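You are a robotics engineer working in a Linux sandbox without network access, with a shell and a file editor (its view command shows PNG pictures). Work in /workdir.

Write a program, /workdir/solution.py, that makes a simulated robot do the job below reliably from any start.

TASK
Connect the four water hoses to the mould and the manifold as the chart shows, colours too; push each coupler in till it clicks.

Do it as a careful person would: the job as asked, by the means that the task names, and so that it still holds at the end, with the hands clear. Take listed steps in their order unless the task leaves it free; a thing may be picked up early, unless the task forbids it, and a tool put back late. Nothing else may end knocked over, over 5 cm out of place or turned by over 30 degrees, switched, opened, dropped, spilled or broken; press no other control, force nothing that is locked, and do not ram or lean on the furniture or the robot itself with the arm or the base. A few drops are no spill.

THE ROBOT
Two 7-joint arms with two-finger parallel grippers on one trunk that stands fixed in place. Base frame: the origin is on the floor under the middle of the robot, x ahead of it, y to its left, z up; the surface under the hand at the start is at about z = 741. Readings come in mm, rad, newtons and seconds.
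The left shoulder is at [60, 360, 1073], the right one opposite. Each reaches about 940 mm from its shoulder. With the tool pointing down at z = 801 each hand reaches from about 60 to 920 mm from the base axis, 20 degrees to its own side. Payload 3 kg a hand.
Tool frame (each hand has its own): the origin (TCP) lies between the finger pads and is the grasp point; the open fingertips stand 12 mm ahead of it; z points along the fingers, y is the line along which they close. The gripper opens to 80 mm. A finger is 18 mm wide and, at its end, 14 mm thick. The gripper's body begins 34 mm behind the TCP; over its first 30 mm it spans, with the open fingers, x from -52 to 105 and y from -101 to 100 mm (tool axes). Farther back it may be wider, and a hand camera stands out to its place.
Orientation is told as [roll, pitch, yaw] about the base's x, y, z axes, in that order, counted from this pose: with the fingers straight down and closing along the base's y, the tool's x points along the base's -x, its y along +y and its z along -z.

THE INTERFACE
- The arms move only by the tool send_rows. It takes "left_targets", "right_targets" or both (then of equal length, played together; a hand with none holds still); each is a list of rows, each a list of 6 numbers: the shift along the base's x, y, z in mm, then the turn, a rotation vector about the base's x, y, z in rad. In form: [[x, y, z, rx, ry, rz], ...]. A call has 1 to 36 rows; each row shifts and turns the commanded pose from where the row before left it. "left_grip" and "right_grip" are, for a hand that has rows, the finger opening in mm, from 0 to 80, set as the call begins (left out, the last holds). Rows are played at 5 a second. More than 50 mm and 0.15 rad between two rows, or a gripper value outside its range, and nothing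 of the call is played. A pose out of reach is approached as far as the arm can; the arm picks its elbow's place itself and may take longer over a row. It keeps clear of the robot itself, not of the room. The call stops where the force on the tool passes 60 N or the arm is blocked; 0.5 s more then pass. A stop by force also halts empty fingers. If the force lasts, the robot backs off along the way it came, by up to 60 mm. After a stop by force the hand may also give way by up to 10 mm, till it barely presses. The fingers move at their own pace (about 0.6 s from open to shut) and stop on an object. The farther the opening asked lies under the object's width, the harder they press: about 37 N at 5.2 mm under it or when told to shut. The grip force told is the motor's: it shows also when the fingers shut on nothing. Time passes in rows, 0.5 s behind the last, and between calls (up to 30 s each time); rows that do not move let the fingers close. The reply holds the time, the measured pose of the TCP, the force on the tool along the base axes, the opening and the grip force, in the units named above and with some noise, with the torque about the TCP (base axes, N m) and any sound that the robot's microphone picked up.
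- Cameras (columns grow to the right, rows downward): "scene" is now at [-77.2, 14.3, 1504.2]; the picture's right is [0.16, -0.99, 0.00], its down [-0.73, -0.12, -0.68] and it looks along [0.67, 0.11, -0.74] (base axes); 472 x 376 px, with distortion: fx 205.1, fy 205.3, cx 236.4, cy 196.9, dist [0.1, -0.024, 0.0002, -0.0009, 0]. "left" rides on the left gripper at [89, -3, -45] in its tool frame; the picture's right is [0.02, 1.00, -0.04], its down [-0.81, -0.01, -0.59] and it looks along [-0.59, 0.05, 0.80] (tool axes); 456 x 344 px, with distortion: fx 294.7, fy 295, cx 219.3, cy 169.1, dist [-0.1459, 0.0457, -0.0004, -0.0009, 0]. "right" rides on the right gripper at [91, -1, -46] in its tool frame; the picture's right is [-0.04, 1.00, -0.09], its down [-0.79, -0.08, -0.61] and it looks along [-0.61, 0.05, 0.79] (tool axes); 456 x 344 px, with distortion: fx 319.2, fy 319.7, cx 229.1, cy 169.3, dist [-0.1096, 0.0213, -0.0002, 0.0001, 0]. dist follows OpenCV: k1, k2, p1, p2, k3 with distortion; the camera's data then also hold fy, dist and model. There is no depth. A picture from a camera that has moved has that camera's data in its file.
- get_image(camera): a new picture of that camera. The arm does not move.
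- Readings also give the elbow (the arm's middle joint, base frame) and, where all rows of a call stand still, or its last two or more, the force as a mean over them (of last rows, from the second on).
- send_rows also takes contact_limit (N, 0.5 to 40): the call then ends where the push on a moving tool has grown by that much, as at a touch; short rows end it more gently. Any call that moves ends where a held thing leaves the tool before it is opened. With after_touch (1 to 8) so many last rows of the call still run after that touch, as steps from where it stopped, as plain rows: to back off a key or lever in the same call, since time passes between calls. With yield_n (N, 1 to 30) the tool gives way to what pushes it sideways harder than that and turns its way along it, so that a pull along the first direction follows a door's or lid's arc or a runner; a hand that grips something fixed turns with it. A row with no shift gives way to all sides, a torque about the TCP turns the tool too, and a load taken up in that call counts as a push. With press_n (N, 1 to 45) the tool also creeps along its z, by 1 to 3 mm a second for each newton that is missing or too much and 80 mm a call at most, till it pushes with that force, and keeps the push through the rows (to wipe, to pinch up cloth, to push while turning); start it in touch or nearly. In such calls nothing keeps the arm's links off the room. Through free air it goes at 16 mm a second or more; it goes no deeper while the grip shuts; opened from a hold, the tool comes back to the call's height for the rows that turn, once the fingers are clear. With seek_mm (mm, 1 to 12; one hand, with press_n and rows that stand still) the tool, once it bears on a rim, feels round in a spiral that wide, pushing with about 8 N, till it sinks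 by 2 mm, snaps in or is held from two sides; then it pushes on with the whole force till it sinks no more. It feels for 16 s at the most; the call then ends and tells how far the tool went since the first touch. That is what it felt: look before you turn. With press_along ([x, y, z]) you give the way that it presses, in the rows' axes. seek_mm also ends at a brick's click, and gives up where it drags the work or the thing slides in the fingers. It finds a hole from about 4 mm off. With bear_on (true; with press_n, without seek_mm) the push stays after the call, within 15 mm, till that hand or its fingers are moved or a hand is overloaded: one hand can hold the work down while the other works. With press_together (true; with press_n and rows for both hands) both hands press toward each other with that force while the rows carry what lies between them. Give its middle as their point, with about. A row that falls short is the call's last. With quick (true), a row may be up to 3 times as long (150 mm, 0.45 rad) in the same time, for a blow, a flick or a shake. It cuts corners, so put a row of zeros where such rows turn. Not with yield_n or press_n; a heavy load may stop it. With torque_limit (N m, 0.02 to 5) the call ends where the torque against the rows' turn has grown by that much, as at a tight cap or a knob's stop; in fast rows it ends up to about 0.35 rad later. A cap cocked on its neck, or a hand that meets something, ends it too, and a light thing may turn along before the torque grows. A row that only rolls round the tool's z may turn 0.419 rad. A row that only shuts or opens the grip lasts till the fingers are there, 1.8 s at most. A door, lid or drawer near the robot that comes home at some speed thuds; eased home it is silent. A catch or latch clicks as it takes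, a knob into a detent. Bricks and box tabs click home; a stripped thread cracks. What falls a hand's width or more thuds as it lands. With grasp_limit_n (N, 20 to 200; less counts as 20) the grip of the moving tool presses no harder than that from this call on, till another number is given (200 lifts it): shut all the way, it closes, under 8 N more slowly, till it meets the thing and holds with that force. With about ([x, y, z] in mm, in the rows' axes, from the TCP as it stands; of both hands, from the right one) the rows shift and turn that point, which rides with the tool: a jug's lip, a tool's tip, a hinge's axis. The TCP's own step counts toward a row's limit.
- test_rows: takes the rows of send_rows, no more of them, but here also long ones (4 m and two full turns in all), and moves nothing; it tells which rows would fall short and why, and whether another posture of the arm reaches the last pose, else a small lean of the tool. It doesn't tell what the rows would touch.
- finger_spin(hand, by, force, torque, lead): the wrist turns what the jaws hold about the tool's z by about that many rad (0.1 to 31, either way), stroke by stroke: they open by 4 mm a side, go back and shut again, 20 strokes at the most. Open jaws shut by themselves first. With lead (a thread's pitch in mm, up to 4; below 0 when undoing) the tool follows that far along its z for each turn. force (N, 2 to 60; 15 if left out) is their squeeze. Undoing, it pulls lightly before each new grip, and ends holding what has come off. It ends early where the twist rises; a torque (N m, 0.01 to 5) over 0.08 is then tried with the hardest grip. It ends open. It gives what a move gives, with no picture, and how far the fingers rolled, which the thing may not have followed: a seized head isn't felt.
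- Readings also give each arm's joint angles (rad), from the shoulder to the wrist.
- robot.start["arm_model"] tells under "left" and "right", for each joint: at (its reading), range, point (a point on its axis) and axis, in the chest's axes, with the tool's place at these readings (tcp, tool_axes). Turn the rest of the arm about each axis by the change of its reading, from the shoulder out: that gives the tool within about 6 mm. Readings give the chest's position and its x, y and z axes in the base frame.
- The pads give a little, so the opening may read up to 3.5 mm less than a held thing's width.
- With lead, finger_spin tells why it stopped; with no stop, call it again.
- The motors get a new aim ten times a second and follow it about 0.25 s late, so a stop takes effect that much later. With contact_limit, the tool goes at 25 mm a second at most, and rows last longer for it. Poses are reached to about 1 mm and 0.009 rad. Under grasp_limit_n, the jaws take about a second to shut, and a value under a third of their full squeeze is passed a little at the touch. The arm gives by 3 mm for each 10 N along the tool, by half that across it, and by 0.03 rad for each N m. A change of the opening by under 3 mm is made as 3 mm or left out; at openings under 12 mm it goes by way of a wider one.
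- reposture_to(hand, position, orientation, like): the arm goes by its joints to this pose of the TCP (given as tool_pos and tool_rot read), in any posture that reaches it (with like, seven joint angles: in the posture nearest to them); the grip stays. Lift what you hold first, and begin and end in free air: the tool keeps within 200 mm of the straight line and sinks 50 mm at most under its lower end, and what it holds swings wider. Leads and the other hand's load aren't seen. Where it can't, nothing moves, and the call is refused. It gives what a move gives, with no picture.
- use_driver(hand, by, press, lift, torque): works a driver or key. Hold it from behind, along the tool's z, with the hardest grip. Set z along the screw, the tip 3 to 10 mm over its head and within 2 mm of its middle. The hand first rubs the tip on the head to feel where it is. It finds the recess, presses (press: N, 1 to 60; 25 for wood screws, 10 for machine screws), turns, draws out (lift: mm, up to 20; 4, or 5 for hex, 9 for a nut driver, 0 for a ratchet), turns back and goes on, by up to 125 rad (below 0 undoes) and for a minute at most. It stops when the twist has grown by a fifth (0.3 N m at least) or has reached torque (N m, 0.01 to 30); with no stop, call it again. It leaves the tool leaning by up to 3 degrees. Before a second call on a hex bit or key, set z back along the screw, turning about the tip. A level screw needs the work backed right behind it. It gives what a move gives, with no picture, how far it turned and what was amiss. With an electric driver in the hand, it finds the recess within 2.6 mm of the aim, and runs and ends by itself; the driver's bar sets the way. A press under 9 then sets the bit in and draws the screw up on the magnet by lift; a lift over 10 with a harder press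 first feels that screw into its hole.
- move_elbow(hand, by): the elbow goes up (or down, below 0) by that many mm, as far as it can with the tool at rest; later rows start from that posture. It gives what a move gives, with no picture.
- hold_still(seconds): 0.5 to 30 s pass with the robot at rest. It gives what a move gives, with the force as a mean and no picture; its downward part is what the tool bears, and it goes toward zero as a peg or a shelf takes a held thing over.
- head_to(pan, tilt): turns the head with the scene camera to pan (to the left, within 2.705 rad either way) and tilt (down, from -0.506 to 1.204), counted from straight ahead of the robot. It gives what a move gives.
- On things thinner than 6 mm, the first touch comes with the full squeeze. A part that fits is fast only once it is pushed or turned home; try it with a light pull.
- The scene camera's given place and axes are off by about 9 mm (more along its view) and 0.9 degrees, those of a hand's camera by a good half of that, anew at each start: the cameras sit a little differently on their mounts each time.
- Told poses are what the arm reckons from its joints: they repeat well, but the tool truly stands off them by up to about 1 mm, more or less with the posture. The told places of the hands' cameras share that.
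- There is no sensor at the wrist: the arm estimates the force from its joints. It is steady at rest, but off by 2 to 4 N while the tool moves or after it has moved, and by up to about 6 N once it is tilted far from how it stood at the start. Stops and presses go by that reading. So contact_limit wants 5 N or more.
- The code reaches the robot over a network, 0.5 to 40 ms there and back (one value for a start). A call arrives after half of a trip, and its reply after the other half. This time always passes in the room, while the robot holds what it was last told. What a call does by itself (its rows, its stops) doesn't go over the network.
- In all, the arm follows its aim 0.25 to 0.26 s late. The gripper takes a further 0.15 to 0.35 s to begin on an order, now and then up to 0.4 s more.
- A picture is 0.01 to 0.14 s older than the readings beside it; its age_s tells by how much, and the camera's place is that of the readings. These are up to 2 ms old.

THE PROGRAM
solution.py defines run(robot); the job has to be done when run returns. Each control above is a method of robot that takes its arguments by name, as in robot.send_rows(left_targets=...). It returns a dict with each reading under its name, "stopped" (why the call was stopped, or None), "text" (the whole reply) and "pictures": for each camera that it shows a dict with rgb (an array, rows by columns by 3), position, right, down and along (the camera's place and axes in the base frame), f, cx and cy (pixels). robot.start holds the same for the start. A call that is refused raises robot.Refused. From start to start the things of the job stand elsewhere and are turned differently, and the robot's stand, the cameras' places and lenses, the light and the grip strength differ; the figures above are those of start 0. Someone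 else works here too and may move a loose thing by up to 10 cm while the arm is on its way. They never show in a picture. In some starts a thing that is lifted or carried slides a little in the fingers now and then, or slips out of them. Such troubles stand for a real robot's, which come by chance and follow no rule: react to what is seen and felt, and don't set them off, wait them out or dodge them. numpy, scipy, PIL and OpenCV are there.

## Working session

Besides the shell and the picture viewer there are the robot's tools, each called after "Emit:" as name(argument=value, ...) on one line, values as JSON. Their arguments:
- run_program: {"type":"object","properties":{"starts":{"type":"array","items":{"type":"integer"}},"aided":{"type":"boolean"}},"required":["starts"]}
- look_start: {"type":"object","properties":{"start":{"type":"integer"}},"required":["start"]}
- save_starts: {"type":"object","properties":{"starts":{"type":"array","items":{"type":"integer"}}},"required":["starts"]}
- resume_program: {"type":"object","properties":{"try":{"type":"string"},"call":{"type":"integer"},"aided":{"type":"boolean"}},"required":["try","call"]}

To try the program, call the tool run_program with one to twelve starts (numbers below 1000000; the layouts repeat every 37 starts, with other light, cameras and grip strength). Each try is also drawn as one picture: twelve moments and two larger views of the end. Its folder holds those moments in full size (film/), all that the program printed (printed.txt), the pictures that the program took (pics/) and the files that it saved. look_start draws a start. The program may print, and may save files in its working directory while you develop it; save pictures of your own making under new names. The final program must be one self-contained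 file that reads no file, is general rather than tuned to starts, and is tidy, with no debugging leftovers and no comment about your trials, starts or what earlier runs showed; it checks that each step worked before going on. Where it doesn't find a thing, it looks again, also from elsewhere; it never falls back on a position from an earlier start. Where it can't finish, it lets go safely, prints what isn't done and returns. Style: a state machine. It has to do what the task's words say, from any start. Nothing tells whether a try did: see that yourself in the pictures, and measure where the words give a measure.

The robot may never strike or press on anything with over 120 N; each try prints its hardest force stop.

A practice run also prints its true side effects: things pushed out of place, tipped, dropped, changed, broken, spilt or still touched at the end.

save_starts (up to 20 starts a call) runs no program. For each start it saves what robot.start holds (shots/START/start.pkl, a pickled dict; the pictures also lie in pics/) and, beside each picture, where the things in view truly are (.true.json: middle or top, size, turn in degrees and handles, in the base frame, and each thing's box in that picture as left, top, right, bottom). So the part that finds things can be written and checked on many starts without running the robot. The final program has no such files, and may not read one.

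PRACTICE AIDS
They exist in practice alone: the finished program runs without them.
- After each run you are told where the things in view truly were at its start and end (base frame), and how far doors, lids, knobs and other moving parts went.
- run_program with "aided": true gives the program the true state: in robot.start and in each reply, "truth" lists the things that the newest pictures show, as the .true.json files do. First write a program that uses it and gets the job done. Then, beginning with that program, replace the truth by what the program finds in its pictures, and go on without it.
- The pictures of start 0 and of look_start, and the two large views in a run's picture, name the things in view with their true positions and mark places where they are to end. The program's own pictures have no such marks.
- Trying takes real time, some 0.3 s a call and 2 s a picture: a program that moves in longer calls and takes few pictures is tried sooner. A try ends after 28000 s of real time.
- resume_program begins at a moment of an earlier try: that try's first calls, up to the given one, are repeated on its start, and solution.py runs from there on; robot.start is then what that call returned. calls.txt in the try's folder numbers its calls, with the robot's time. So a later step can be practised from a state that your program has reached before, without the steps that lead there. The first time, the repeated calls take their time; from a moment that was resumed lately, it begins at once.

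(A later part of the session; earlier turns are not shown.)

```bash
cd /workdir && ls && wc -l src/* && cat build.sh && cat src/70_job.py
```

```text
__pycache__
base.py
build.sh
cam.py
dev
mont.py
pics
runs
shots
show.py
solution.py
src
start0
t1.py
t2.py
t3.py
v
   73 src/10_head.py
  125 src/20_picture.py
  227 src/30_arm.py
  138 src/40_ports.py
   59 src/45_chart.py
  116 src/50_coupler.py
  167 src/55_survey.py
   51 src/58_chain.py
  367 src/60_plan.py
  389 src/70_job.py
 1712 total
#!/bin/sh
cd /workdir
if [ "$1" = final ]; then cat src/*.py > solution.py; else cat src/*.py dev/hooks.py $1 > solution.py; fi
python -m py_compile solution.py
# ---------------------------------------------------------------- the job

MOULD_LOOKS = [(450, 60), (450, 220), (450, -100), (560, 60), (350, 60), (560, 260), (560, -140), (350, 260)]
# In the station's frame: x, y, z and the tool's yaw, pitch and roll in degrees.
PORT_LOOKS = [(-110, 0, 185, 0, -10, 0), (-75, 0, 110, 0, -13, 0), (-115, 70, 145, -35, -13, 0),
              (-115, -70, 145, 35, -13, 0), (-75, 25, 145, 0, -13, 25), (-75, -25, 145, 0, -13, -25),
              (-65, 0, 95, 0, -33, 0), (-70, 0, 185, 0, 12, 0)]
CHART_LOOKS = [(-50, 0), (-130, 0), (-50, 100), (-50, -100), (-130, 160), (-130, -160)]
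MANIFOLD_LOOKS = [(-110, -215), (-110, -300), (-160, -260), (-80, -260), (-140, -380)]
SURVEY_LOOKS = {"left": [(-50, 330), (-95, 0)], "right": [(-50, -540), (-95, -290)]}
SURVEY_SHIFTS = [(0, 0), (60, 70), (-70, -60)]
COUPLER_WIDTHS, HOSE_WIDTHS = (15, 21), (3, 12)     # what the closed fingers may read
WIDE_OPEN, TOW_LIMIT = 80.0, 15.0           # mm; N
PUSH_DEPTHS, PULL_DEPTH = (10, 14, 16), 2.0     # the arm is a spring of about 3.3 N for each mm
MOST_MOVES, MOST_SETBACKS = 45, 30


class Job:
    """The state machine: each state does one step, checks it and returns the next state."""

    def __init__(self, robot):
        self.robot = robot
        self.sounds = []
        self.arms = self.left, self.right = [Arm(robot, name, self.sounds) for name in ("left", "right")]
        self.arm = self.left
        self.station = self.circuit = self.move = None
        self.sightings = []
        self.planners = []
        self.chance = np.random.default_rng(0)
        self.held = None            # the coupler in the fingers, and the hand's pose when it was there
        self.trail = []             # the poses passed since the fingers closed
        self.target = None          # port, colour, and where the TCP is when that coupler is home
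        self.seated = {}            # port: colour
        self.unsure = {}            # port: (gap, colour) of a coupler that is in it but perhaps not home
        self.failures = []          # where a hold came to nothing
        self.moves = self.shifts = self.setbacks = self.vain_surveys = 0

    def run(self):
        state = self.find_mould
        while state:
            try:
                state = state()
            except (Setback, self.robot.Refused) as trouble:
                print(f"Setback: {trouble}")
                self.setbacks += 1
                state = self.recover if self.setbacks <= MOST_SETBACKS else self.finish
            except GiveUp as trouble:
                print(f"Giving up: {trouble}")
                state = self.finish

    # ---- helpers

    def rise(self, arm):
        if arm.pose.point[2] < ROUGH_BENCH_Z + 190:
            arm.go(arm.pose.at(at_height(arm.pose.point, ROUGH_BENCH_Z + 200)), step=20)

    def park(self, arm):
        if np.linalg.norm(arm.pose.point - arm.park.point) > 20:
            self.rise(arm)
            if not arm.go(arm.pose.at(arm.park.point)):
                arm.take_posture(PARK_POSTURES[0])

    def use(self, arm):
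        """Work with this arm, the other one out of its way."""
        self.park(self.left if arm is self.right else self.right)
        self.arm = arm
        return arm

    def get_ready(self, arm, poses, least_ease):
        """Bring the arm into the posture from which it best gets through the poses; False if it can't."""
        ease = arm.linkage.ease(PARK_POSTURES, [arm.park, *poses])
        if ease.max() < least_ease:
            return False
        self.park(self.use(arm))
        arm.take_posture(PARK_POSTURES[np.minimum(ease, 0.3).argmax()])
        return arm.can_go(*poses)

    def look_from(self, arm, x, y, z, yaw, pitch, roll=0):
        pose = Pose(self.station.world([x, y, z]), self.station.heading + yaw * DEG, pitch * DEG, roll * DEG)
        if not arm.go(pose) and arm.is_cramped:
            self.park(arm)
            arm.take_posture(PARK_POSTURES[0])
            arm.go(pose.at(at_height(pose.point, PARK[2])), pose)
        return arm.look()

    def measure_ports(self, arm, middle, wanted):
        """Look at the ports round y = middle from all sides, and fit their places and the camera's mount."""
        for aside in (0, -30, 30):
            for x, y, *rest in PORT_LOOKS:
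                picture = self.look_from(arm, x, y + middle + aside, *rest)
                holes = [locate_hole(picture, port, self.station.left) for port in self.station.ports]
                self.sightings += [(picture, port, pixel) for port, pixel in enumerate(holes) if pixel is not None]
                ports, misses = adjust(self.station.ports, self.sightings, self.arms)
                self.station = Station(ports)
            good = [port for (picture, port, _), miss in zip(self.sightings, misses) if picture.arm is arm and miss < 1]
            if all(good.count(port) >= 3 for port in wanted):
                return
        raise GiveUp("the ports cannot be measured")

    def grip_at(self, grasp, least, most):
        """Go gently to the pose and close the fingers on something between these widths."""
        arm = self.arm
        if arm.go(grasp, step=5, contact_limit=9):
            arm.trim()
        elif np.linalg.norm(arm.pose.point - grasp.point) > 3:
            raise Setback("the fingers did not get down beside it")
        self.trail = [arm.pose]
        if not least < arm.set_grip(0) < most:
            raise Setback(f"the fingers closed to {arm.width:.1f} mm")

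    def strain(self, depth):
        """Aim so far into the port and ease off again; returns how far the hand went."""
        arm, inward = self.arm, self.station.inward
        start = arm.pose.point
        free = arm.play([[*(depth / 6 * inward), 0, 0, 0]] * 6 + arm.REST * 2)
        went = (arm.pose.point - start) @ inward
        if free:
            arm.play([[*((went - depth) / 2 * inward), 0, 0, 0]] * 2 + arm.REST)
        return went

    def let_go(self, way):
        """Open a little, draw the fingers clear along way, then open wide and rise."""
        arm = self.arm
        arm.set_grip(max(GRIP_OPENING + 1, arm.width + 8))
        self.trail = []
        arm.go(arm.pose.shifted(way), step=12)
        arm.set_grip(WIDE_OPEN)
        self.rise(arm)

    def put_down(self):
        """Lay what the hand holds on free bench, and raise the hand."""
        arm, trail = self.arm, self.trail
        if len(trail) > 1 and arm.width > 3:
            arm.go(*self.move.planner.way_back(trail + [arm.pose]), step=5, turn=0.1, contact_limit=TOW_LIMIT)
            arm.go(arm.pose.at(at_height(arm.pose.point, self.station.bench_z + LAY_HEIGHT)), step=5, contact_limit=8)
        if trail:
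            self.let_go(40 * UP)
        self.rise(arm)

    # ---- states

    def find_mould(self):
        arm = self.use(self.left)
        for x, y in MOULD_LOOKS:
            arm.go(Pose(np.array([x, y, ROUGH_BENCH_Z + 360]), 0.0, -10 * DEG), grip=WIDE_OPEN)
            row = find_port_row(arm.look())
            if row is not None:
                self.station, self.sightings = Station(row), []
                self.measure_ports(arm, 20, range(6))
                return self.study_chart
        raise GiveUp("the mould is not to be seen")

    def study_chart(self):
        for x, y in CHART_LOOKS:
            self.circuit = read_chart(self.look_from(self.left, x, y, 290, 0, -38))
            if self.circuit and tuple(colour for colour, *_ in self.circuit) == HOSES:
                return self.find_manifold
        raise GiveUp("the chart cannot be read")

    def find_manifold(self):
        arm, station = self.use(self.right), self.station
        arm.go(Pose(station.world([-150, -250, 300]), station.heading, 0.0), grip=WIDE_OPEN)
        found = {}
        for x, y in MANIFOLD_LOOKS:
            picture = self.look_from(arm, x, y, 185, 0, -10)
            for socket in find_sockets(picture, station.world([0, -350, PORT_HEIGHT]), station.left, 180):
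                found.setdefault(label_colour(picture, socket, station.left), socket)
            if "blue" in found and "red" in found:
                self.station = Station(np.r_[station.ports[:6], [found["blue"], found["red"]]])
                self.measure_ports(arm, self.station.port_ys[5:].mean() + 18, (6, 7))
                return self.survey
        raise GiveUp("the manifold is not to be seen")

    def survey(self):
        """Look over the whole bench and check the couplers that are in."""
        pictures = []
        shift = SURVEY_SHIFTS[self.vain_surveys % len(SURVEY_SHIFTS)]
        for arm in sorted(self.arms, key=lambda arm: arm is not self.arm):
            here = self.station.local(self.use(arm).pose.point)
            for x, y in sorted(np.add(SURVEY_LOOKS[arm.name], shift), key=lambda look: abs(look[1] - here[1])):
                pictures.append(self.look_from(arm, x, y, 390, -180 * arm.side, 30))
        self.check_seats(pictures)
        if len(self.seated) == len(self.station.ports):
            return self.finish
        if self.moves >= MOST_MOVES:
            raise GiveUp("too many attempts")
        if self.unsure:
            return self.grip_in_port
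        self.planners = self.plan_for(Bench(pictures, self.station, self.seated))
        return self.choose

    def check_seats(self, pictures):
        """A coupler is seated if it snapped in, is still there and cannot be the one that was heard to pop."""
        present = {}
        for colour, *ports in self.circuit:
            for port in ports:
                gap, clarity = seat_gap(pictures, self.station, port, colour)
                if clarity > (0.3 if port in self.seated else 0.55):
                    present[port] = gap, colour
        kept = {port: colour for port, colour in self.seated.items() if port in present}
        self.seated = {} if self.sounds.count("pop") > len(self.seated) - len(kept) else kept
        self.unsure = {port: state for port, state in present.items() if port not in self.seated}
        self.sounds.clear()

    def plan_for(self, bench):
        """A planner for each hose that is still to be connected."""
        loose, connected = {}, []
        for colour in COLOURS:
            pairs = [tuple(ports) for wanted, *ports in self.circuit if wanted == colour]
            free, begun, done = ([pair for pair in pairs if sum(port in self.seated for port in pair) == count]
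                                 for count in range(3))
            anchors = {port: pair for pair in begun for port in pair if port in self.seated}
            connected += [bench.connected_hose(colour, pair) for pair in done]
            for hose in bench.loose_hoses(colour, anchors, len(free)):
                loose[hose] = anchors.get(hose.anchor) or max(free)
        return [Planner(hose, sorted(pair, key=lambda port: -self.station.port_ys[port]),
                        [other for other in [*loose, *connected] if other is not hose],
                        self.station, self.seated, self.arms, self.failures, self.chance)
                for hose, pair in loose.items()]

    def choose(self):
        """Choose the next move; if a coupler is missing or nothing can be done, look again from elsewhere."""
        seen = len(self.seated) + sum(len(planner.hose.in_sight) for planner in self.planners)
        if self.planners and (seen == len(self.station.ports) or self.vain_surveys):
            for move in itertools.islice(best_moves(self.planners, self.shifts), 80):
                if self.get_ready(move.hold.arm, move.poses, 0.05 if self.vain_surveys else 0.15):
                    self.move, self.vain_surveys = move, 0
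                    self.moves += 1
                    return self.take_coupler if move.hold.coupler else self.take_hose
            self.failures.clear()
        self.vain_surveys += 1
        if self.vain_surveys > 2 * len(SURVEY_SHIFTS):
            raise GiveUp("no loose coupler can be found or reached")
        return self.survey

    def take_coupler(self):
        """Measure the coupler from close by, and grip it."""
        arm, move, expected = self.arm, self.move, self.move.hold.coupler
        arm.must_go(move.grasp.shifted(200 * UP), move.grasp.shifted(110 * UP), grip=GRIP_OPENING)
        high = arm.look()
        hidden = np.maximum(self.station.cover(high, self.seated), high.finger_cover())
        found = [coupler for _, coupler in find_couplers(high, expected.centre[2], hidden)
                 if coupler.colour == expected.colour and np.linalg.norm(coupler.centre - expected.centre) < 14
                 and abs(wrap(coupler.heading - expected.heading)) < 20 * DEG]
        if not found:
            raise Setback("the coupler is not where it was")
        arm.must_go(move.grasp.shifted(45 * UP), step=15)
        coupler, match = fit_coupler(found[0], [high, arm.look()], (4, 4, 6, 0.15, 0.1, 0.2, 0.02))
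        if match < 0.68 or np.linalg.norm((coupler.centre - expected.centre)[:2]) > 14:
            raise Setback("the coupler is not to be seen clearly")
        if abs(coupler.rise) < 5 * DEG and coupler.centre[2] < expected.centre[2] + 1.5:
            coupler = replace(coupler, centre=at_height(coupler.centre, expected.centre[2]), rise=0.0)

        grasp = grip_on(arm, coupler, move.grasp.pitch, arm.heading(move.grasp))
        grasp.pitch = min(grasp.pitch, 36 * DEG)
        if move.planner.room(arm, grasp) < 3:
            grasp.pitch = move.grasp.pitch
        arm.must_go(grasp.shifted(28 * UP), step=8)
        arm.trim(0.8)
        self.grip_at(grasp, *COUPLER_WIDTHS)
        pose = arm.pose
        across = pose.axes[:, 1]
        centre = coupler.centre - across * ((coupler.centre - pose.point) @ across)
        self.held = replace(coupler, centre=centre, heading=arm.heading(pose)), pose
        return self.carry

    def take_hose(self):
        """Find the piece of hose from two sides, and grip it."""
        arm, move, bench_z = self.arm, self.move, self.station.bench_z
        arm.must_go(move.grasp.shifted(200 * UP), grip=WIDE_OPEN)
        pictures = []
        for aside in (-30, 30):
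            arm.must_go(move.grasp.shifted(115 * UP + aside * move.grasp.axes[:, 1]))
            pictures.append(arm.look())
        shift = locate_hose(pictures, move.planner.hose.colour, move.hold.piece, bench_z)
        if shift is None:
            raise Setback("the hose is not where it was")
        grasp = pinch_on(arm, move.hold.piece.mean(0) + shift, arm.heading(move.grasp), move.grasp.pitch, bench_z)
        if move.planner.room(arm, grasp) < 2:
            raise Setback("there is no room to grip the hose")
        arm.must_go(grasp.shifted(100 * UP), grasp.shifted(30 * UP), step=15, grip=GRIP_OPENING)
        self.grip_at(grasp, *HOSE_WIDTHS)
        return self.carry

    def carry(self):
        arm, width = self.arm, self.arm.width
        for pose in self.move.route:
            arm.must_go(pose, step=10, turn=0.1, contact_limit=TOW_LIMIT)
            self.trail.append(pose)
            if arm.width < width - 3.5:
                raise Setback("it slipped out of the fingers")
        return self.lay_down if self.move.port is None else self.line_up

    def lay_down(self):
        self.arm.go(self.move.poses[-1], step=5, contact_limit=8)
        self.let_go(40 * UP)
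        self.shifts += 1
        return self.survey

    def line_up(self):
        """See how the coupler sits in the fingers, and bring its spigot before the port."""
        arm, station = self.arm, self.station
        picture = arm.look()
        pose = arm.pose
        coupler, match = fit_coupler(self.held[0].carried(self.held[1], pose), [picture], (3, 1, 3, 0.02, 0.02, 0.3, 0.001))
        if match < 0.85:
            raise Setback("the coupler has slid in the fingers")
        level = Pose(pose.point, pose.yaw + wrap(station.heading - coupler.heading),
                     np.clip(pose.pitch - coupler.rise, 20 * DEG, 38 * DEG))
        mouth = level.shifted(station.ports[self.move.port] - coupler.carried(pose, level).point(TIP))
        self.target = self.move.port, coupler.colour, mouth.point + (TIP - HEX_FRONT) * station.inward
        self.trail.append(mouth.shifted(-30 * station.inward + 10 * UP))
        arm.must_go(self.trail[-1], step=12)
        arm.must_go(mouth.shifted(-5 * station.inward), step=5, contact_limit=TOW_LIMIT)
        arm.trim()
        return self.push_in

    def grip_in_port(self):
        """Take hold of a coupler that is in its port but perhaps not home."""
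        station = self.station
        self.moves += 1
        port, (gap, colour) = self.unsure.popitem()
        coupler = station.seated_coupler(port, colour, max(gap, 0))
        arm = min(self.arms, key=lambda arm: np.linalg.norm(arm.shoulder - coupler.centre))
        grasp = grip_on(arm, coupler, LEANS[0], station.heading)
        above = grasp.shifted(200 * UP - 40 * station.inward)
        if not self.get_ready(arm, [above, grasp], 0.0):
            raise Setback("the port is out of reach")
        arm.must_go(above, grip=GRIP_OPENING)
        arm.must_go(grasp.shifted(30 * UP - 5 * station.inward), step=15)
        self.grip_at(grasp, *COUPLER_WIDTHS)
        self.target = port, colour, grasp.point + max(gap, 0) * station.inward
        return self.push_home

    def push_in(self):
        """Feel for the hole and push."""
        arm, inward = self.arm, self.station.inward
        for _ in range(2):
            arm.play(arm.REST * 3, press_n=30, press_along=inward.tolist(), seek_mm=5)
            if self.sounds[-1:] == ["snap"]:
                return self.release
            if arm.width < 12:
                raise Setback("it slipped out of the fingers")
            if (self.target[2] - arm.pose.point) @ inward < 8:
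                return self.push_home
        raise Setback("the spigot did not find the hole")

    def push_home(self):
        """Push harder and harder till the coupler snaps in; one that was in already must bear a light pull."""
        for depth in PUSH_DEPTHS:
            self.strain(depth)
            if self.sounds[-1:] == ["snap"]:
                return self.release
        was_in = len(self.trail) == 1
        if was_in and self.strain(-PULL_DEPTH) > -PULL_DEPTH / 2:
            return self.release
        raise Setback("the coupler did not snap in")

    def release(self):
        port, colour, _ = self.target
        self.seated[port] = colour
        self.shifts = 0
        self.let_go(45 * UP - 12 * self.station.inward)
        return self.survey

    def recover(self):
        if self.move:
            self.failures.append(self.move.grasp.point)
        self.put_down()
        return self.survey if self.station and len(self.station.ports) == 8 else self.find_mould

    def finish(self):
        try:
            self.put_down()
            for arm in self.arms:
                self.park(arm)
        except self.robot.Refused as trouble:
            print(f"The hands could not be parked: {trouble}")
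        names = [*"123456", "SUPPLY", "RETURN"]
        undone = [f"{colour} hose to {names[port]}" for colour, *ports in self.circuit or () for port in ports
                  if port not in self.seated]
        if self.circuit and not undone:
            print("All four hoses are connected.")
        else:
            print("Not done:", ", ".join(undone) or "all four hoses")


def run(robot):
    Job(robot).run()
```

```bash
cd /workdir && cat src/10_head.py src/20_picture.py src/30_arm.py
```

```text
"""Connect the four water hoses to the mould and the manifold as the chart shows.

The robot finds the ports, calibrates both hand cameras on their holes and reads
the chart.  Then it works through the couplers: survey the bench, pick a coupler
up, measure how it sits in the fingers, push it in till it snaps, let go.
Lengths are in mm and angles in rad, in the base frame unless said otherwise.
"""
import itertools
import re
from dataclasses import dataclass, replace

import cv2
import numpy as np
from scipy import ndimage
from scipy.optimize import least_squares
from scipy.spatial import ConvexHull, KDTree
from scipy.spatial.transform import Rotation
from scipy.special import ndtr

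DEG = np.pi / 180
UP = np.array([0.0, 0.0, 1.0])
TOOL_DOWN = np.diag([-1.0, 1.0, -1.0])
COLOURS = ("blue", "red", "black")
HOSES = ("black", "black", "blue", "red")

ROUGH_BENCH_Z = 741.0       # only aims the first look
PORT_HEIGHT = 52.0          # of a port's axis over the bench
PORT_SPACING = 48.0
LABEL_RISE = 21.0           # from a manifold port up to its coloured label
BENCH_DEPTH = 280.0         # of bench in front of the ports
BENCH_SIDES = (-620.0, 470.0)       # between these a hose may be laid down
CHART_DEPTH, CHART_SPAN = 135.0, 370.0      # the chart stands behind this depth, within this span

# A coupler, along its axis from its middle.
TIP, HEX_FRONT, BAND_FRONT, BAND_REAR, HEX_REAR, TAIL = 25.4, 11.5, -5.4, -15.5, -18.5, -30.5
HEX_FLAT, HOSE_RADIUS = 8.5, 4.0    # how high a coupler's and a hose's axis lie
LINK = 8.0                          # a hose is followed link by link
HOSE_LENGTHS = {"black": 345.0, "blue": 390.0, "red": 390.0}    # roughly, between the couplers


class Setback(Exception):
    """A step did not work; the job goes on from a new look."""


class GiveUp(Exception):
    """The job cannot be finished."""


def unit(v):
    return v / np.linalg.norm(v, axis=-1, keepdims=True)


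def wrap(angle):
    return (angle + np.pi) % (2 * np.pi) - np.pi


def direction(heading):
    return np.array([np.cos(heading), np.sin(heading), 0.0])


def heading_of(v):
    return float(np.arctan2(v[1], v[0]))


def ramp(x, low, high):
    """0 at low, 1 at high, linear between."""
    return np.clip((x - low) / (high - low), 0.0, 1.0)


def at_height(point, z):
    return np.array([point[0], point[1], z])


# ---------------------------------------------------------------- pictures

class Picture:
    """A hand camera's picture with its lens, its place and its colour maps."""

    def __init__(self, data, arm):
        self.arm = arm
        self.told_centre = np.array(data["position"], float)
        u, _, vt = np.linalg.svd(np.array([data["right"], data["down"], data["along"]], float))
        self.told_axes = u @ vt
        self.focal = np.array([data["f"], data.get("fy", data["f"])])
        self.middle = np.array([data["cx"], data["cy"]])
        self.dist = np.array(data.get("dist", np.zeros(5)), float)
        self.opening = arm.width
        raw = np.asarray(data["rgb"], np.float32) + 1
        self.size = np.array(raw.shape[1::-1])
        cast = np.median((raw / raw.mean(2, keepdims=True))[::4, ::4].reshape(-1, 3), axis=0)
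        self.rgb = raw / cast
        self.grey = self.rgb.mean(2)
        self.maps = self._colour_maps()

    def _colour_maps(self):
        smooth = cv2.GaussianBlur(self.rgb, (0, 0), 0.6)
        hue = cv2.cvtColor(smooth, cv2.COLOR_RGB2HSV)[..., 0]
        hue = np.where(hue > 300, hue - 360, hue)
        vivid = np.ptp(smooth, axis=2) / (smooth.max(2) + 12)
        maps = {"brass": ramp(vivid, 0.2, 0.42) * ramp(hue, 14, 24) * ramp(hue, 80, 62),
                "red": ramp(vivid, 0.25, 0.5) * ramp(hue, 24, 14),
                "blue": ramp(vivid, 0.2, 0.42) * ramp(hue, 175, 195) * ramp(hue, 275, 255)}
        span = 2 * int(16 * self.focal[0] / max(self.told_centre[2] - ROUGH_BENCH_Z, 90)) + 1
        around = cv2.morphologyEx(cv2.GaussianBlur(self.grey, (0, 0), 1), cv2.MORPH_CLOSE, np.ones((span, span)))
        maps["black"] = ramp(smooth.max(2) / around, 0.62, 0.42) * ramp(sum(maps.values()), 1, 0)
        return maps

    @property
    def centre(self):
        return self.told_centre + self.arm.mount_error[:3] @ self.told_axes

    @property
    def axes(self):
        return cv2.Rodrigues(self.arm.mount_error[3:])[0] @ self.told_axes

    def tool_frame(self):
        """The TCP and the tool's axes (as columns) when the picture was taken."""
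        axes = self.told_axes.T @ self.arm.camera_axes
        return self.told_centre - axes @ self.arm.camera_place, axes

    def project(self, points):
        local = (np.asarray(points, float) - self.centre) @ self.axes.T
        depth = np.maximum(local[..., 2], 1.0)
        x, y = np.clip(local[..., 0] / depth, -1.3, 1.3), np.clip(local[..., 1] / depth, -1.0, 1.0)
        k1, k2, p1, p2, k3 = self.dist
        r2 = x * x + y * y
        radial = 1 + r2 * (k1 + r2 * (k2 + r2 * k3))
        bent = np.stack([x * radial + 2 * p1 * x * y + p2 * (r2 + 2 * x * x),
                         y * radial + 2 * p2 * x * y + p1 * (r2 + 2 * y * y)], -1)
        return bent * self.focal + self.middle

    def rays(self, pixels):
        lens = np.array([[self.focal[0], 0, self.middle[0]], [0, self.focal[1], self.middle[1]], [0, 0, 1]])
        flat = cv2.undistortPoints(np.asarray(pixels, float).reshape(-1, 1, 2), lens, self.dist)[:, 0]
        return unit(np.c_[flat, np.ones(len(flat))] @ self.axes)

    def on_level(self, pixels, z):
        rays = self.rays(pixels)
        return self.centre + rays * (z - self.centre[2]) / rays[:, 2:]

    def shows(self, points, margin=0):
        pixels = self.project(points)
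        return np.all((pixels >= margin) & (pixels <= self.size - 1 - margin), axis=-1)

    def sample(self, image, points):
        """The image's values at a two-dimensional array of points in space."""
        return cv2.remap(image, self.project(points).astype(np.float32), None, cv2.INTER_LINEAR,
                         borderMode=cv2.BORDER_REPLICATE)

    def cover(self, solids):
        """1 where one of the convex solids, each given by its corners, lies in the picture."""
        mask = np.zeros(self.grey.shape, np.float32)
        for corners in solids:
            outline = np.concatenate([corners, (corners[:, None] + corners[None]).reshape(-1, 3) / 2])
            cv2.fillConvexPoly(mask, cv2.convexHull(self.project(outline).round().astype(np.int32)), 1.0)
        return mask

    def finger_cover(self):
        tcp, axes = self.tool_frame()
        gap = self.opening / 2
        parts = [box_corners((-10, 10), (gap - 1, gap + 16), (-10, 13)),
                 box_corners((-12, 12), (gap + 5, gap + 28), (-34, -6))]
        return self.cover([tcp + (part * [1, side, 1]) @ axes.T for part in parts for side in (1, -1)])


def box_corners(xs, ys, zs):
    return np.array(list(itertools.product(xs, ys, zs)), float)


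def plane_grid(origin, across, down, columns, rows):
    """Points origin + column * across + row * down, as an array of rows by columns."""
    return origin + np.asarray(columns)[None, :, None] * across + np.asarray(rows)[:, None, None] * down


def blob_centres(weight, least_area):
    _, _, stats, centres = cv2.connectedComponentsWithStats((weight > 0.5).astype(np.uint8))
    return centres[1:][stats[1:, cv2.CC_STAT_AREA] >= least_area]


def widened(mask, pixels):
    return cv2.distanceTransform((~mask).astype(np.uint8), cv2.DIST_L2, 5) <= pixels


def mean_under(image, mask):
    """The image's mean under the mask, for each place of the mask's corner."""
    return cv2.matchTemplate(image, (mask / mask.sum()).astype(np.float32), cv2.TM_CCORR)


def peaks(score, least, size):
    """(row, column) of the local maxima over least, the highest first."""
    found = np.argwhere((score >= ndimage.maximum_filter(score, size)) & (score > least))
    kept = []
    for place in sorted(found, key=lambda p: -score[tuple(p)]):
        if all(np.abs(place - other).max() > size / 2 for other in kept):
            kept.append(place)
    return kept


# ---------------------------------------------------------------- arms

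PARK = np.array([470.0, 540.0, 1130.0])     # of the left hand; the right one's is opposite
PARK_POSTURES = np.array([[-2.38, 0.68, 2.18, 2.25, -0.55, 1.36, 0.05],       # elbow out,
                          [-2.18, 0.88, 2.10, 2.22, -0.73, 1.49, 0.20],       # far out,
                          [-0.61, -0.35, 0.17, 2.28, 0.06, 1.20, -0.47],      # up
                          [-1.42, -0.56, 0.86, 2.26, 0.43, 1.29, -0.77]])     # and in


@dataclass
class Pose:
    """A place of the TCP with the tool's yaw (not wrapped) and pitch."""
    point: np.ndarray
    yaw: float
    pitch: float
    roll: float = 0.0

    @property
    def axes(self):
        return Rotation.from_euler("xyz", [self.roll, self.pitch, self.yaw]).as_matrix() @ TOOL_DOWN

    @property
    def vector(self):
        return np.r_[self.point, self.yaw, self.pitch, self.roll]

    def at(self, point):
        return Pose(np.asarray(point, float), self.yaw, self.pitch, self.roll)

    def shifted(self, shift):
        return self.at(self.point + shift)

    def row_to(self, other):
        return np.r_[other.point - self.point, Rotation.from_matrix(other.axes @ self.axes.T).as_rotvec()]


def poses_along(poses, step, turn):
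    """The way through the poses, cut into pieces of at most step mm and turn rad."""
    way = [poses[0]]
    for start, end in zip(poses, poses[1:]):
        change = end.vector - start.vector
        count = int(np.ceil(max(np.linalg.norm(change[:3]) / step, np.abs(change[3:]).sum() / turn, 1)))
        way += [Pose(v[:3], *v[3:]) for v in np.linspace(start.vector, end.vector, count + 1)[1:]]
    return way


def rows_through(poses, step, turn):
    way = poses_along(poses, step, turn)
    return [start.row_to(end).tolist() for start, end in zip(way, way[1:])]


def box_shell(xs, ys, zs):
    """Points on the faces of a box, about 10 mm apart."""
    points = box_corners(*(np.linspace(low, high, int((high - low) // 10) + 2) for low, high in (xs, ys, zs)))
    return points[np.any((points == points.min(0)) | (points == points.max(0)), axis=1)]


class Linkage:
    """An arm's joints, to foresee how they will turn as the tool moves."""

    def __init__(self, start, name):
        model = {key: np.array(start["arm_model"][name][key], float)
                 for key in ("at", "range", "point", "axis", "tcp", "tool_axes")}
        chest, chest_axes = np.array(start["chest position"]), np.array(start["chest axes"])
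        self.zero, self.ends = model["at"], model["range"].T
        self.points, self.axes = chest + model["point"] @ chest_axes, model["axis"] @ chest_axes
        self.tcp = chest + model["tcp"] @ chest_axes
        self.tool = Rotation.from_matrix((model["tool_axes"] @ chest_axes).T)

    def slack(self, joints):
        """How far the joints are from their ends."""
        return np.minimum(joints - self.ends[0], self.ends[1] - joints).min(-1)

    def step_toward(self, joints, pose):
        """For rows of joint angles, the least change that brings the tool to a pose nearby."""
        turn, shift, points, axes = Rotation.identity(len(joints)), 0.0, [], []
        for point, axis, angles in zip(self.points, self.axes, (joints - self.zero).T):
            points.append(turn.apply(point) + shift)
            axes.append(turn.apply(axis))
            turn = turn * Rotation.from_rotvec(np.outer(angles, axis))
            shift = points[-1] - turn.apply(point)
        tcp = turn.apply(self.tcp) + shift
        rates = np.dstack([np.cross(axes, tcp - points) / 1000, axes]).transpose(1, 2, 0)
        miss = np.c_[(pose.point - tcp) / 1000, (Rotation.from_matrix(pose.axes) * (turn * self.tool).inv()).as_rotvec()]
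        return (np.linalg.pinv(rates) @ miss[..., None])[..., 0]

    def ease(self, joints, poses):
        """For rows of joint angles to begin from, how well the way keeps off the joints' ends and off singularities."""
        ease = np.inf
        for pose in poses_along(poses, 12, 0.06):
            change = self.step_toward(joints, pose)
            joints = joints + change
            ease = np.minimum(ease, np.minimum(self.slack(joints), 0.6 - 2 * np.abs(change).max(1)))
            if ease.max() < 0:
                break
        return ease


class Arm:
    """One arm with its gripper and camera."""

    REST = [[0.0] * 6]

    def __init__(self, robot, name, sounds):
        self.robot, self.name, self.sounds = robot, name, sounds
        self.side = 1 if name == "left" else -1
        self.reply = robot.start
        self.aim = Pose(np.zeros(3), 0.0, 0.0)
        self.aim = self.pose
        self.park = Pose(PARK * [1, self.side, 1], 0.0, 0.0)
        self.mount_error = np.zeros(6)
        first = Picture(robot.start["pictures"][name], self)
        self.camera_axes = first.told_axes @ self.aim.axes
        self.camera_place = (first.told_centre - self.aim.point) @ self.aim.axes
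        self.body = np.concatenate([box_shell((-22, 22), (-101, 101), (-95, -34)),
                                    box_shell((-52, -25), (-16, 16), (-80, -43)),
                                    box_shell((22, 80), (-16, 16), (-70, -61)),
                                    self.camera_place + box_shell((-15, 15), (-2, 24), (-29, -3)) @ self.camera_axes])

        self.linkage = Linkage(robot.start, name)
        self.shoulder, elbow, wrist = self.linkage.points[[0, 3, 4]]
        self.span = np.linalg.norm(elbow - self.shoulder) + np.linalg.norm(wrist - elbow)
        self.wrist = (wrist - self.linkage.tcp) @ self.aim.axes

    def reading(self, what):
        return np.array(self.reply[f"{self.name}_{what}"], float)

    @property
    def pose(self):
        roll, pitch, yaw = self.reading("tool_rot")
        return Pose(self.reading("tool_pos"), self.aim.yaw + wrap(yaw - self.aim.yaw), pitch, roll)

    @property
    def width(self):
        return float(self.reading("width"))

    @property
    def force(self):
        return self.reading("force")

    def facing(self, point, heading, lean):
        """The pose with the camera ahead along heading and the hand leaning back."""
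        return Pose(np.asarray(point, float), heading - self.side * np.pi, lean)

    def heading(self, pose):
        return pose.yaw + self.side * np.pi

    def can_face(self, heading):
        return -78 * DEG < self.side * heading < 320 * DEG

    def outline(self, pose, opening):
        """Points on the hand's surface."""
        gap = opening / 2
        fingers = np.r_[box_corners((-9, 9), np.linspace(-gap - 14, gap + 14, 8), (0, 12)),
                        box_corners((-11, 11), np.linspace(-gap - 26, gap + 26, 9), (-22, -10))]
        return pose.point + np.r_[self.body, fingers] @ pose.axes.T

    def within_reach(self, pose):
        """A quick guess; can_go asks the robot."""
        x, y, z = (self.shoulder - pose.point) @ pose.axes
        return np.hypot(np.hypot(x, y) - np.hypot(*self.wrist[:2]), z - self.wrist[2]) < self.span - 12

    def _take(self, reply):
        self.reply = reply
        self.sounds += re.findall("snap|pop", str(reply.get("heard", "")))

    def play(self, rows, grip=None, **options):
        """Send rows; False if the robot stopped them."""
        if grip is not None:
            options[f"{self.name}_grip"] = float(grip)
        for first in range(0, len(rows), 36):
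            self._take(self.robot.send_rows(**{f"{self.name}_targets": rows[first:first + 36]}, **options))
            if self.reply["stopped"]:
                return False
        return True

    def go(self, *poses, step=35.0, turn=0.14, **options):
        """Move through the poses; True if the tool has arrived at the last."""
        for pose in poses:
            rows = rows_through([self.pose, pose], step, turn)
            free = self.play(rows, **options)
            self.aim = Pose(pose.point, (self.aim.yaw + pose.yaw) / 2, pose.pitch)
            miss = self.pose.row_to(pose)
            if not free or np.linalg.norm(miss[:3]) > 6 or np.linalg.norm(miss[3:]) > 0.05:
                self.aim = self.pose
                return False
            self.aim = pose
        return True

    def must_go(self, *poses, **options):
        if not self.go(*poses, **options):
            raise Setback(f"the {self.name} hand did not arrive ({self.reply['stopped'] or 'fell short'})")

    @property
    def is_cramped(self):
        return self.linkage.slack(self.reading("joint angles")) < 0.05

    def take_posture(self, joints):
        """Go to the park pose by the joints."""
        self._take(self.robot.reposture_to(hand=self.name, position=self.park.point.tolist(),
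                                           orientation=[0.0, 0.0, 0.0], like=joints.tolist()))
        self.aim = self.park

    def trim(self, tolerance=0.5):
        """Take out what is left between the tool's pose and its aim."""
        for _ in range(4):
            miss = self.pose.row_to(self.aim)
            if np.linalg.norm(miss[:3]) < tolerance and np.linalg.norm(miss[3:]) < 0.012:
                break
            self.play([(0.8 * miss).tolist()] + self.REST)

    def can_go(self, *poses):
        path = [self.aim, *poses]
        rows = next(r for r in (rows_through(path, 80.0 * k, 0.3 * k) for k in range(1, 12)) if len(r) <= 36)
        try:
            return "fall short" not in self.robot.test_rows(**{f"{self.name}_targets": rows})["text"]
        except self.robot.Refused:
            return False

        self.play(self.REST * 5, grip=opening)
        return self.width

    def look(self):
        self.play(self.REST)
        return Picture(self.robot.get_image(camera=self.name)["pictures"][self.name], self)
```

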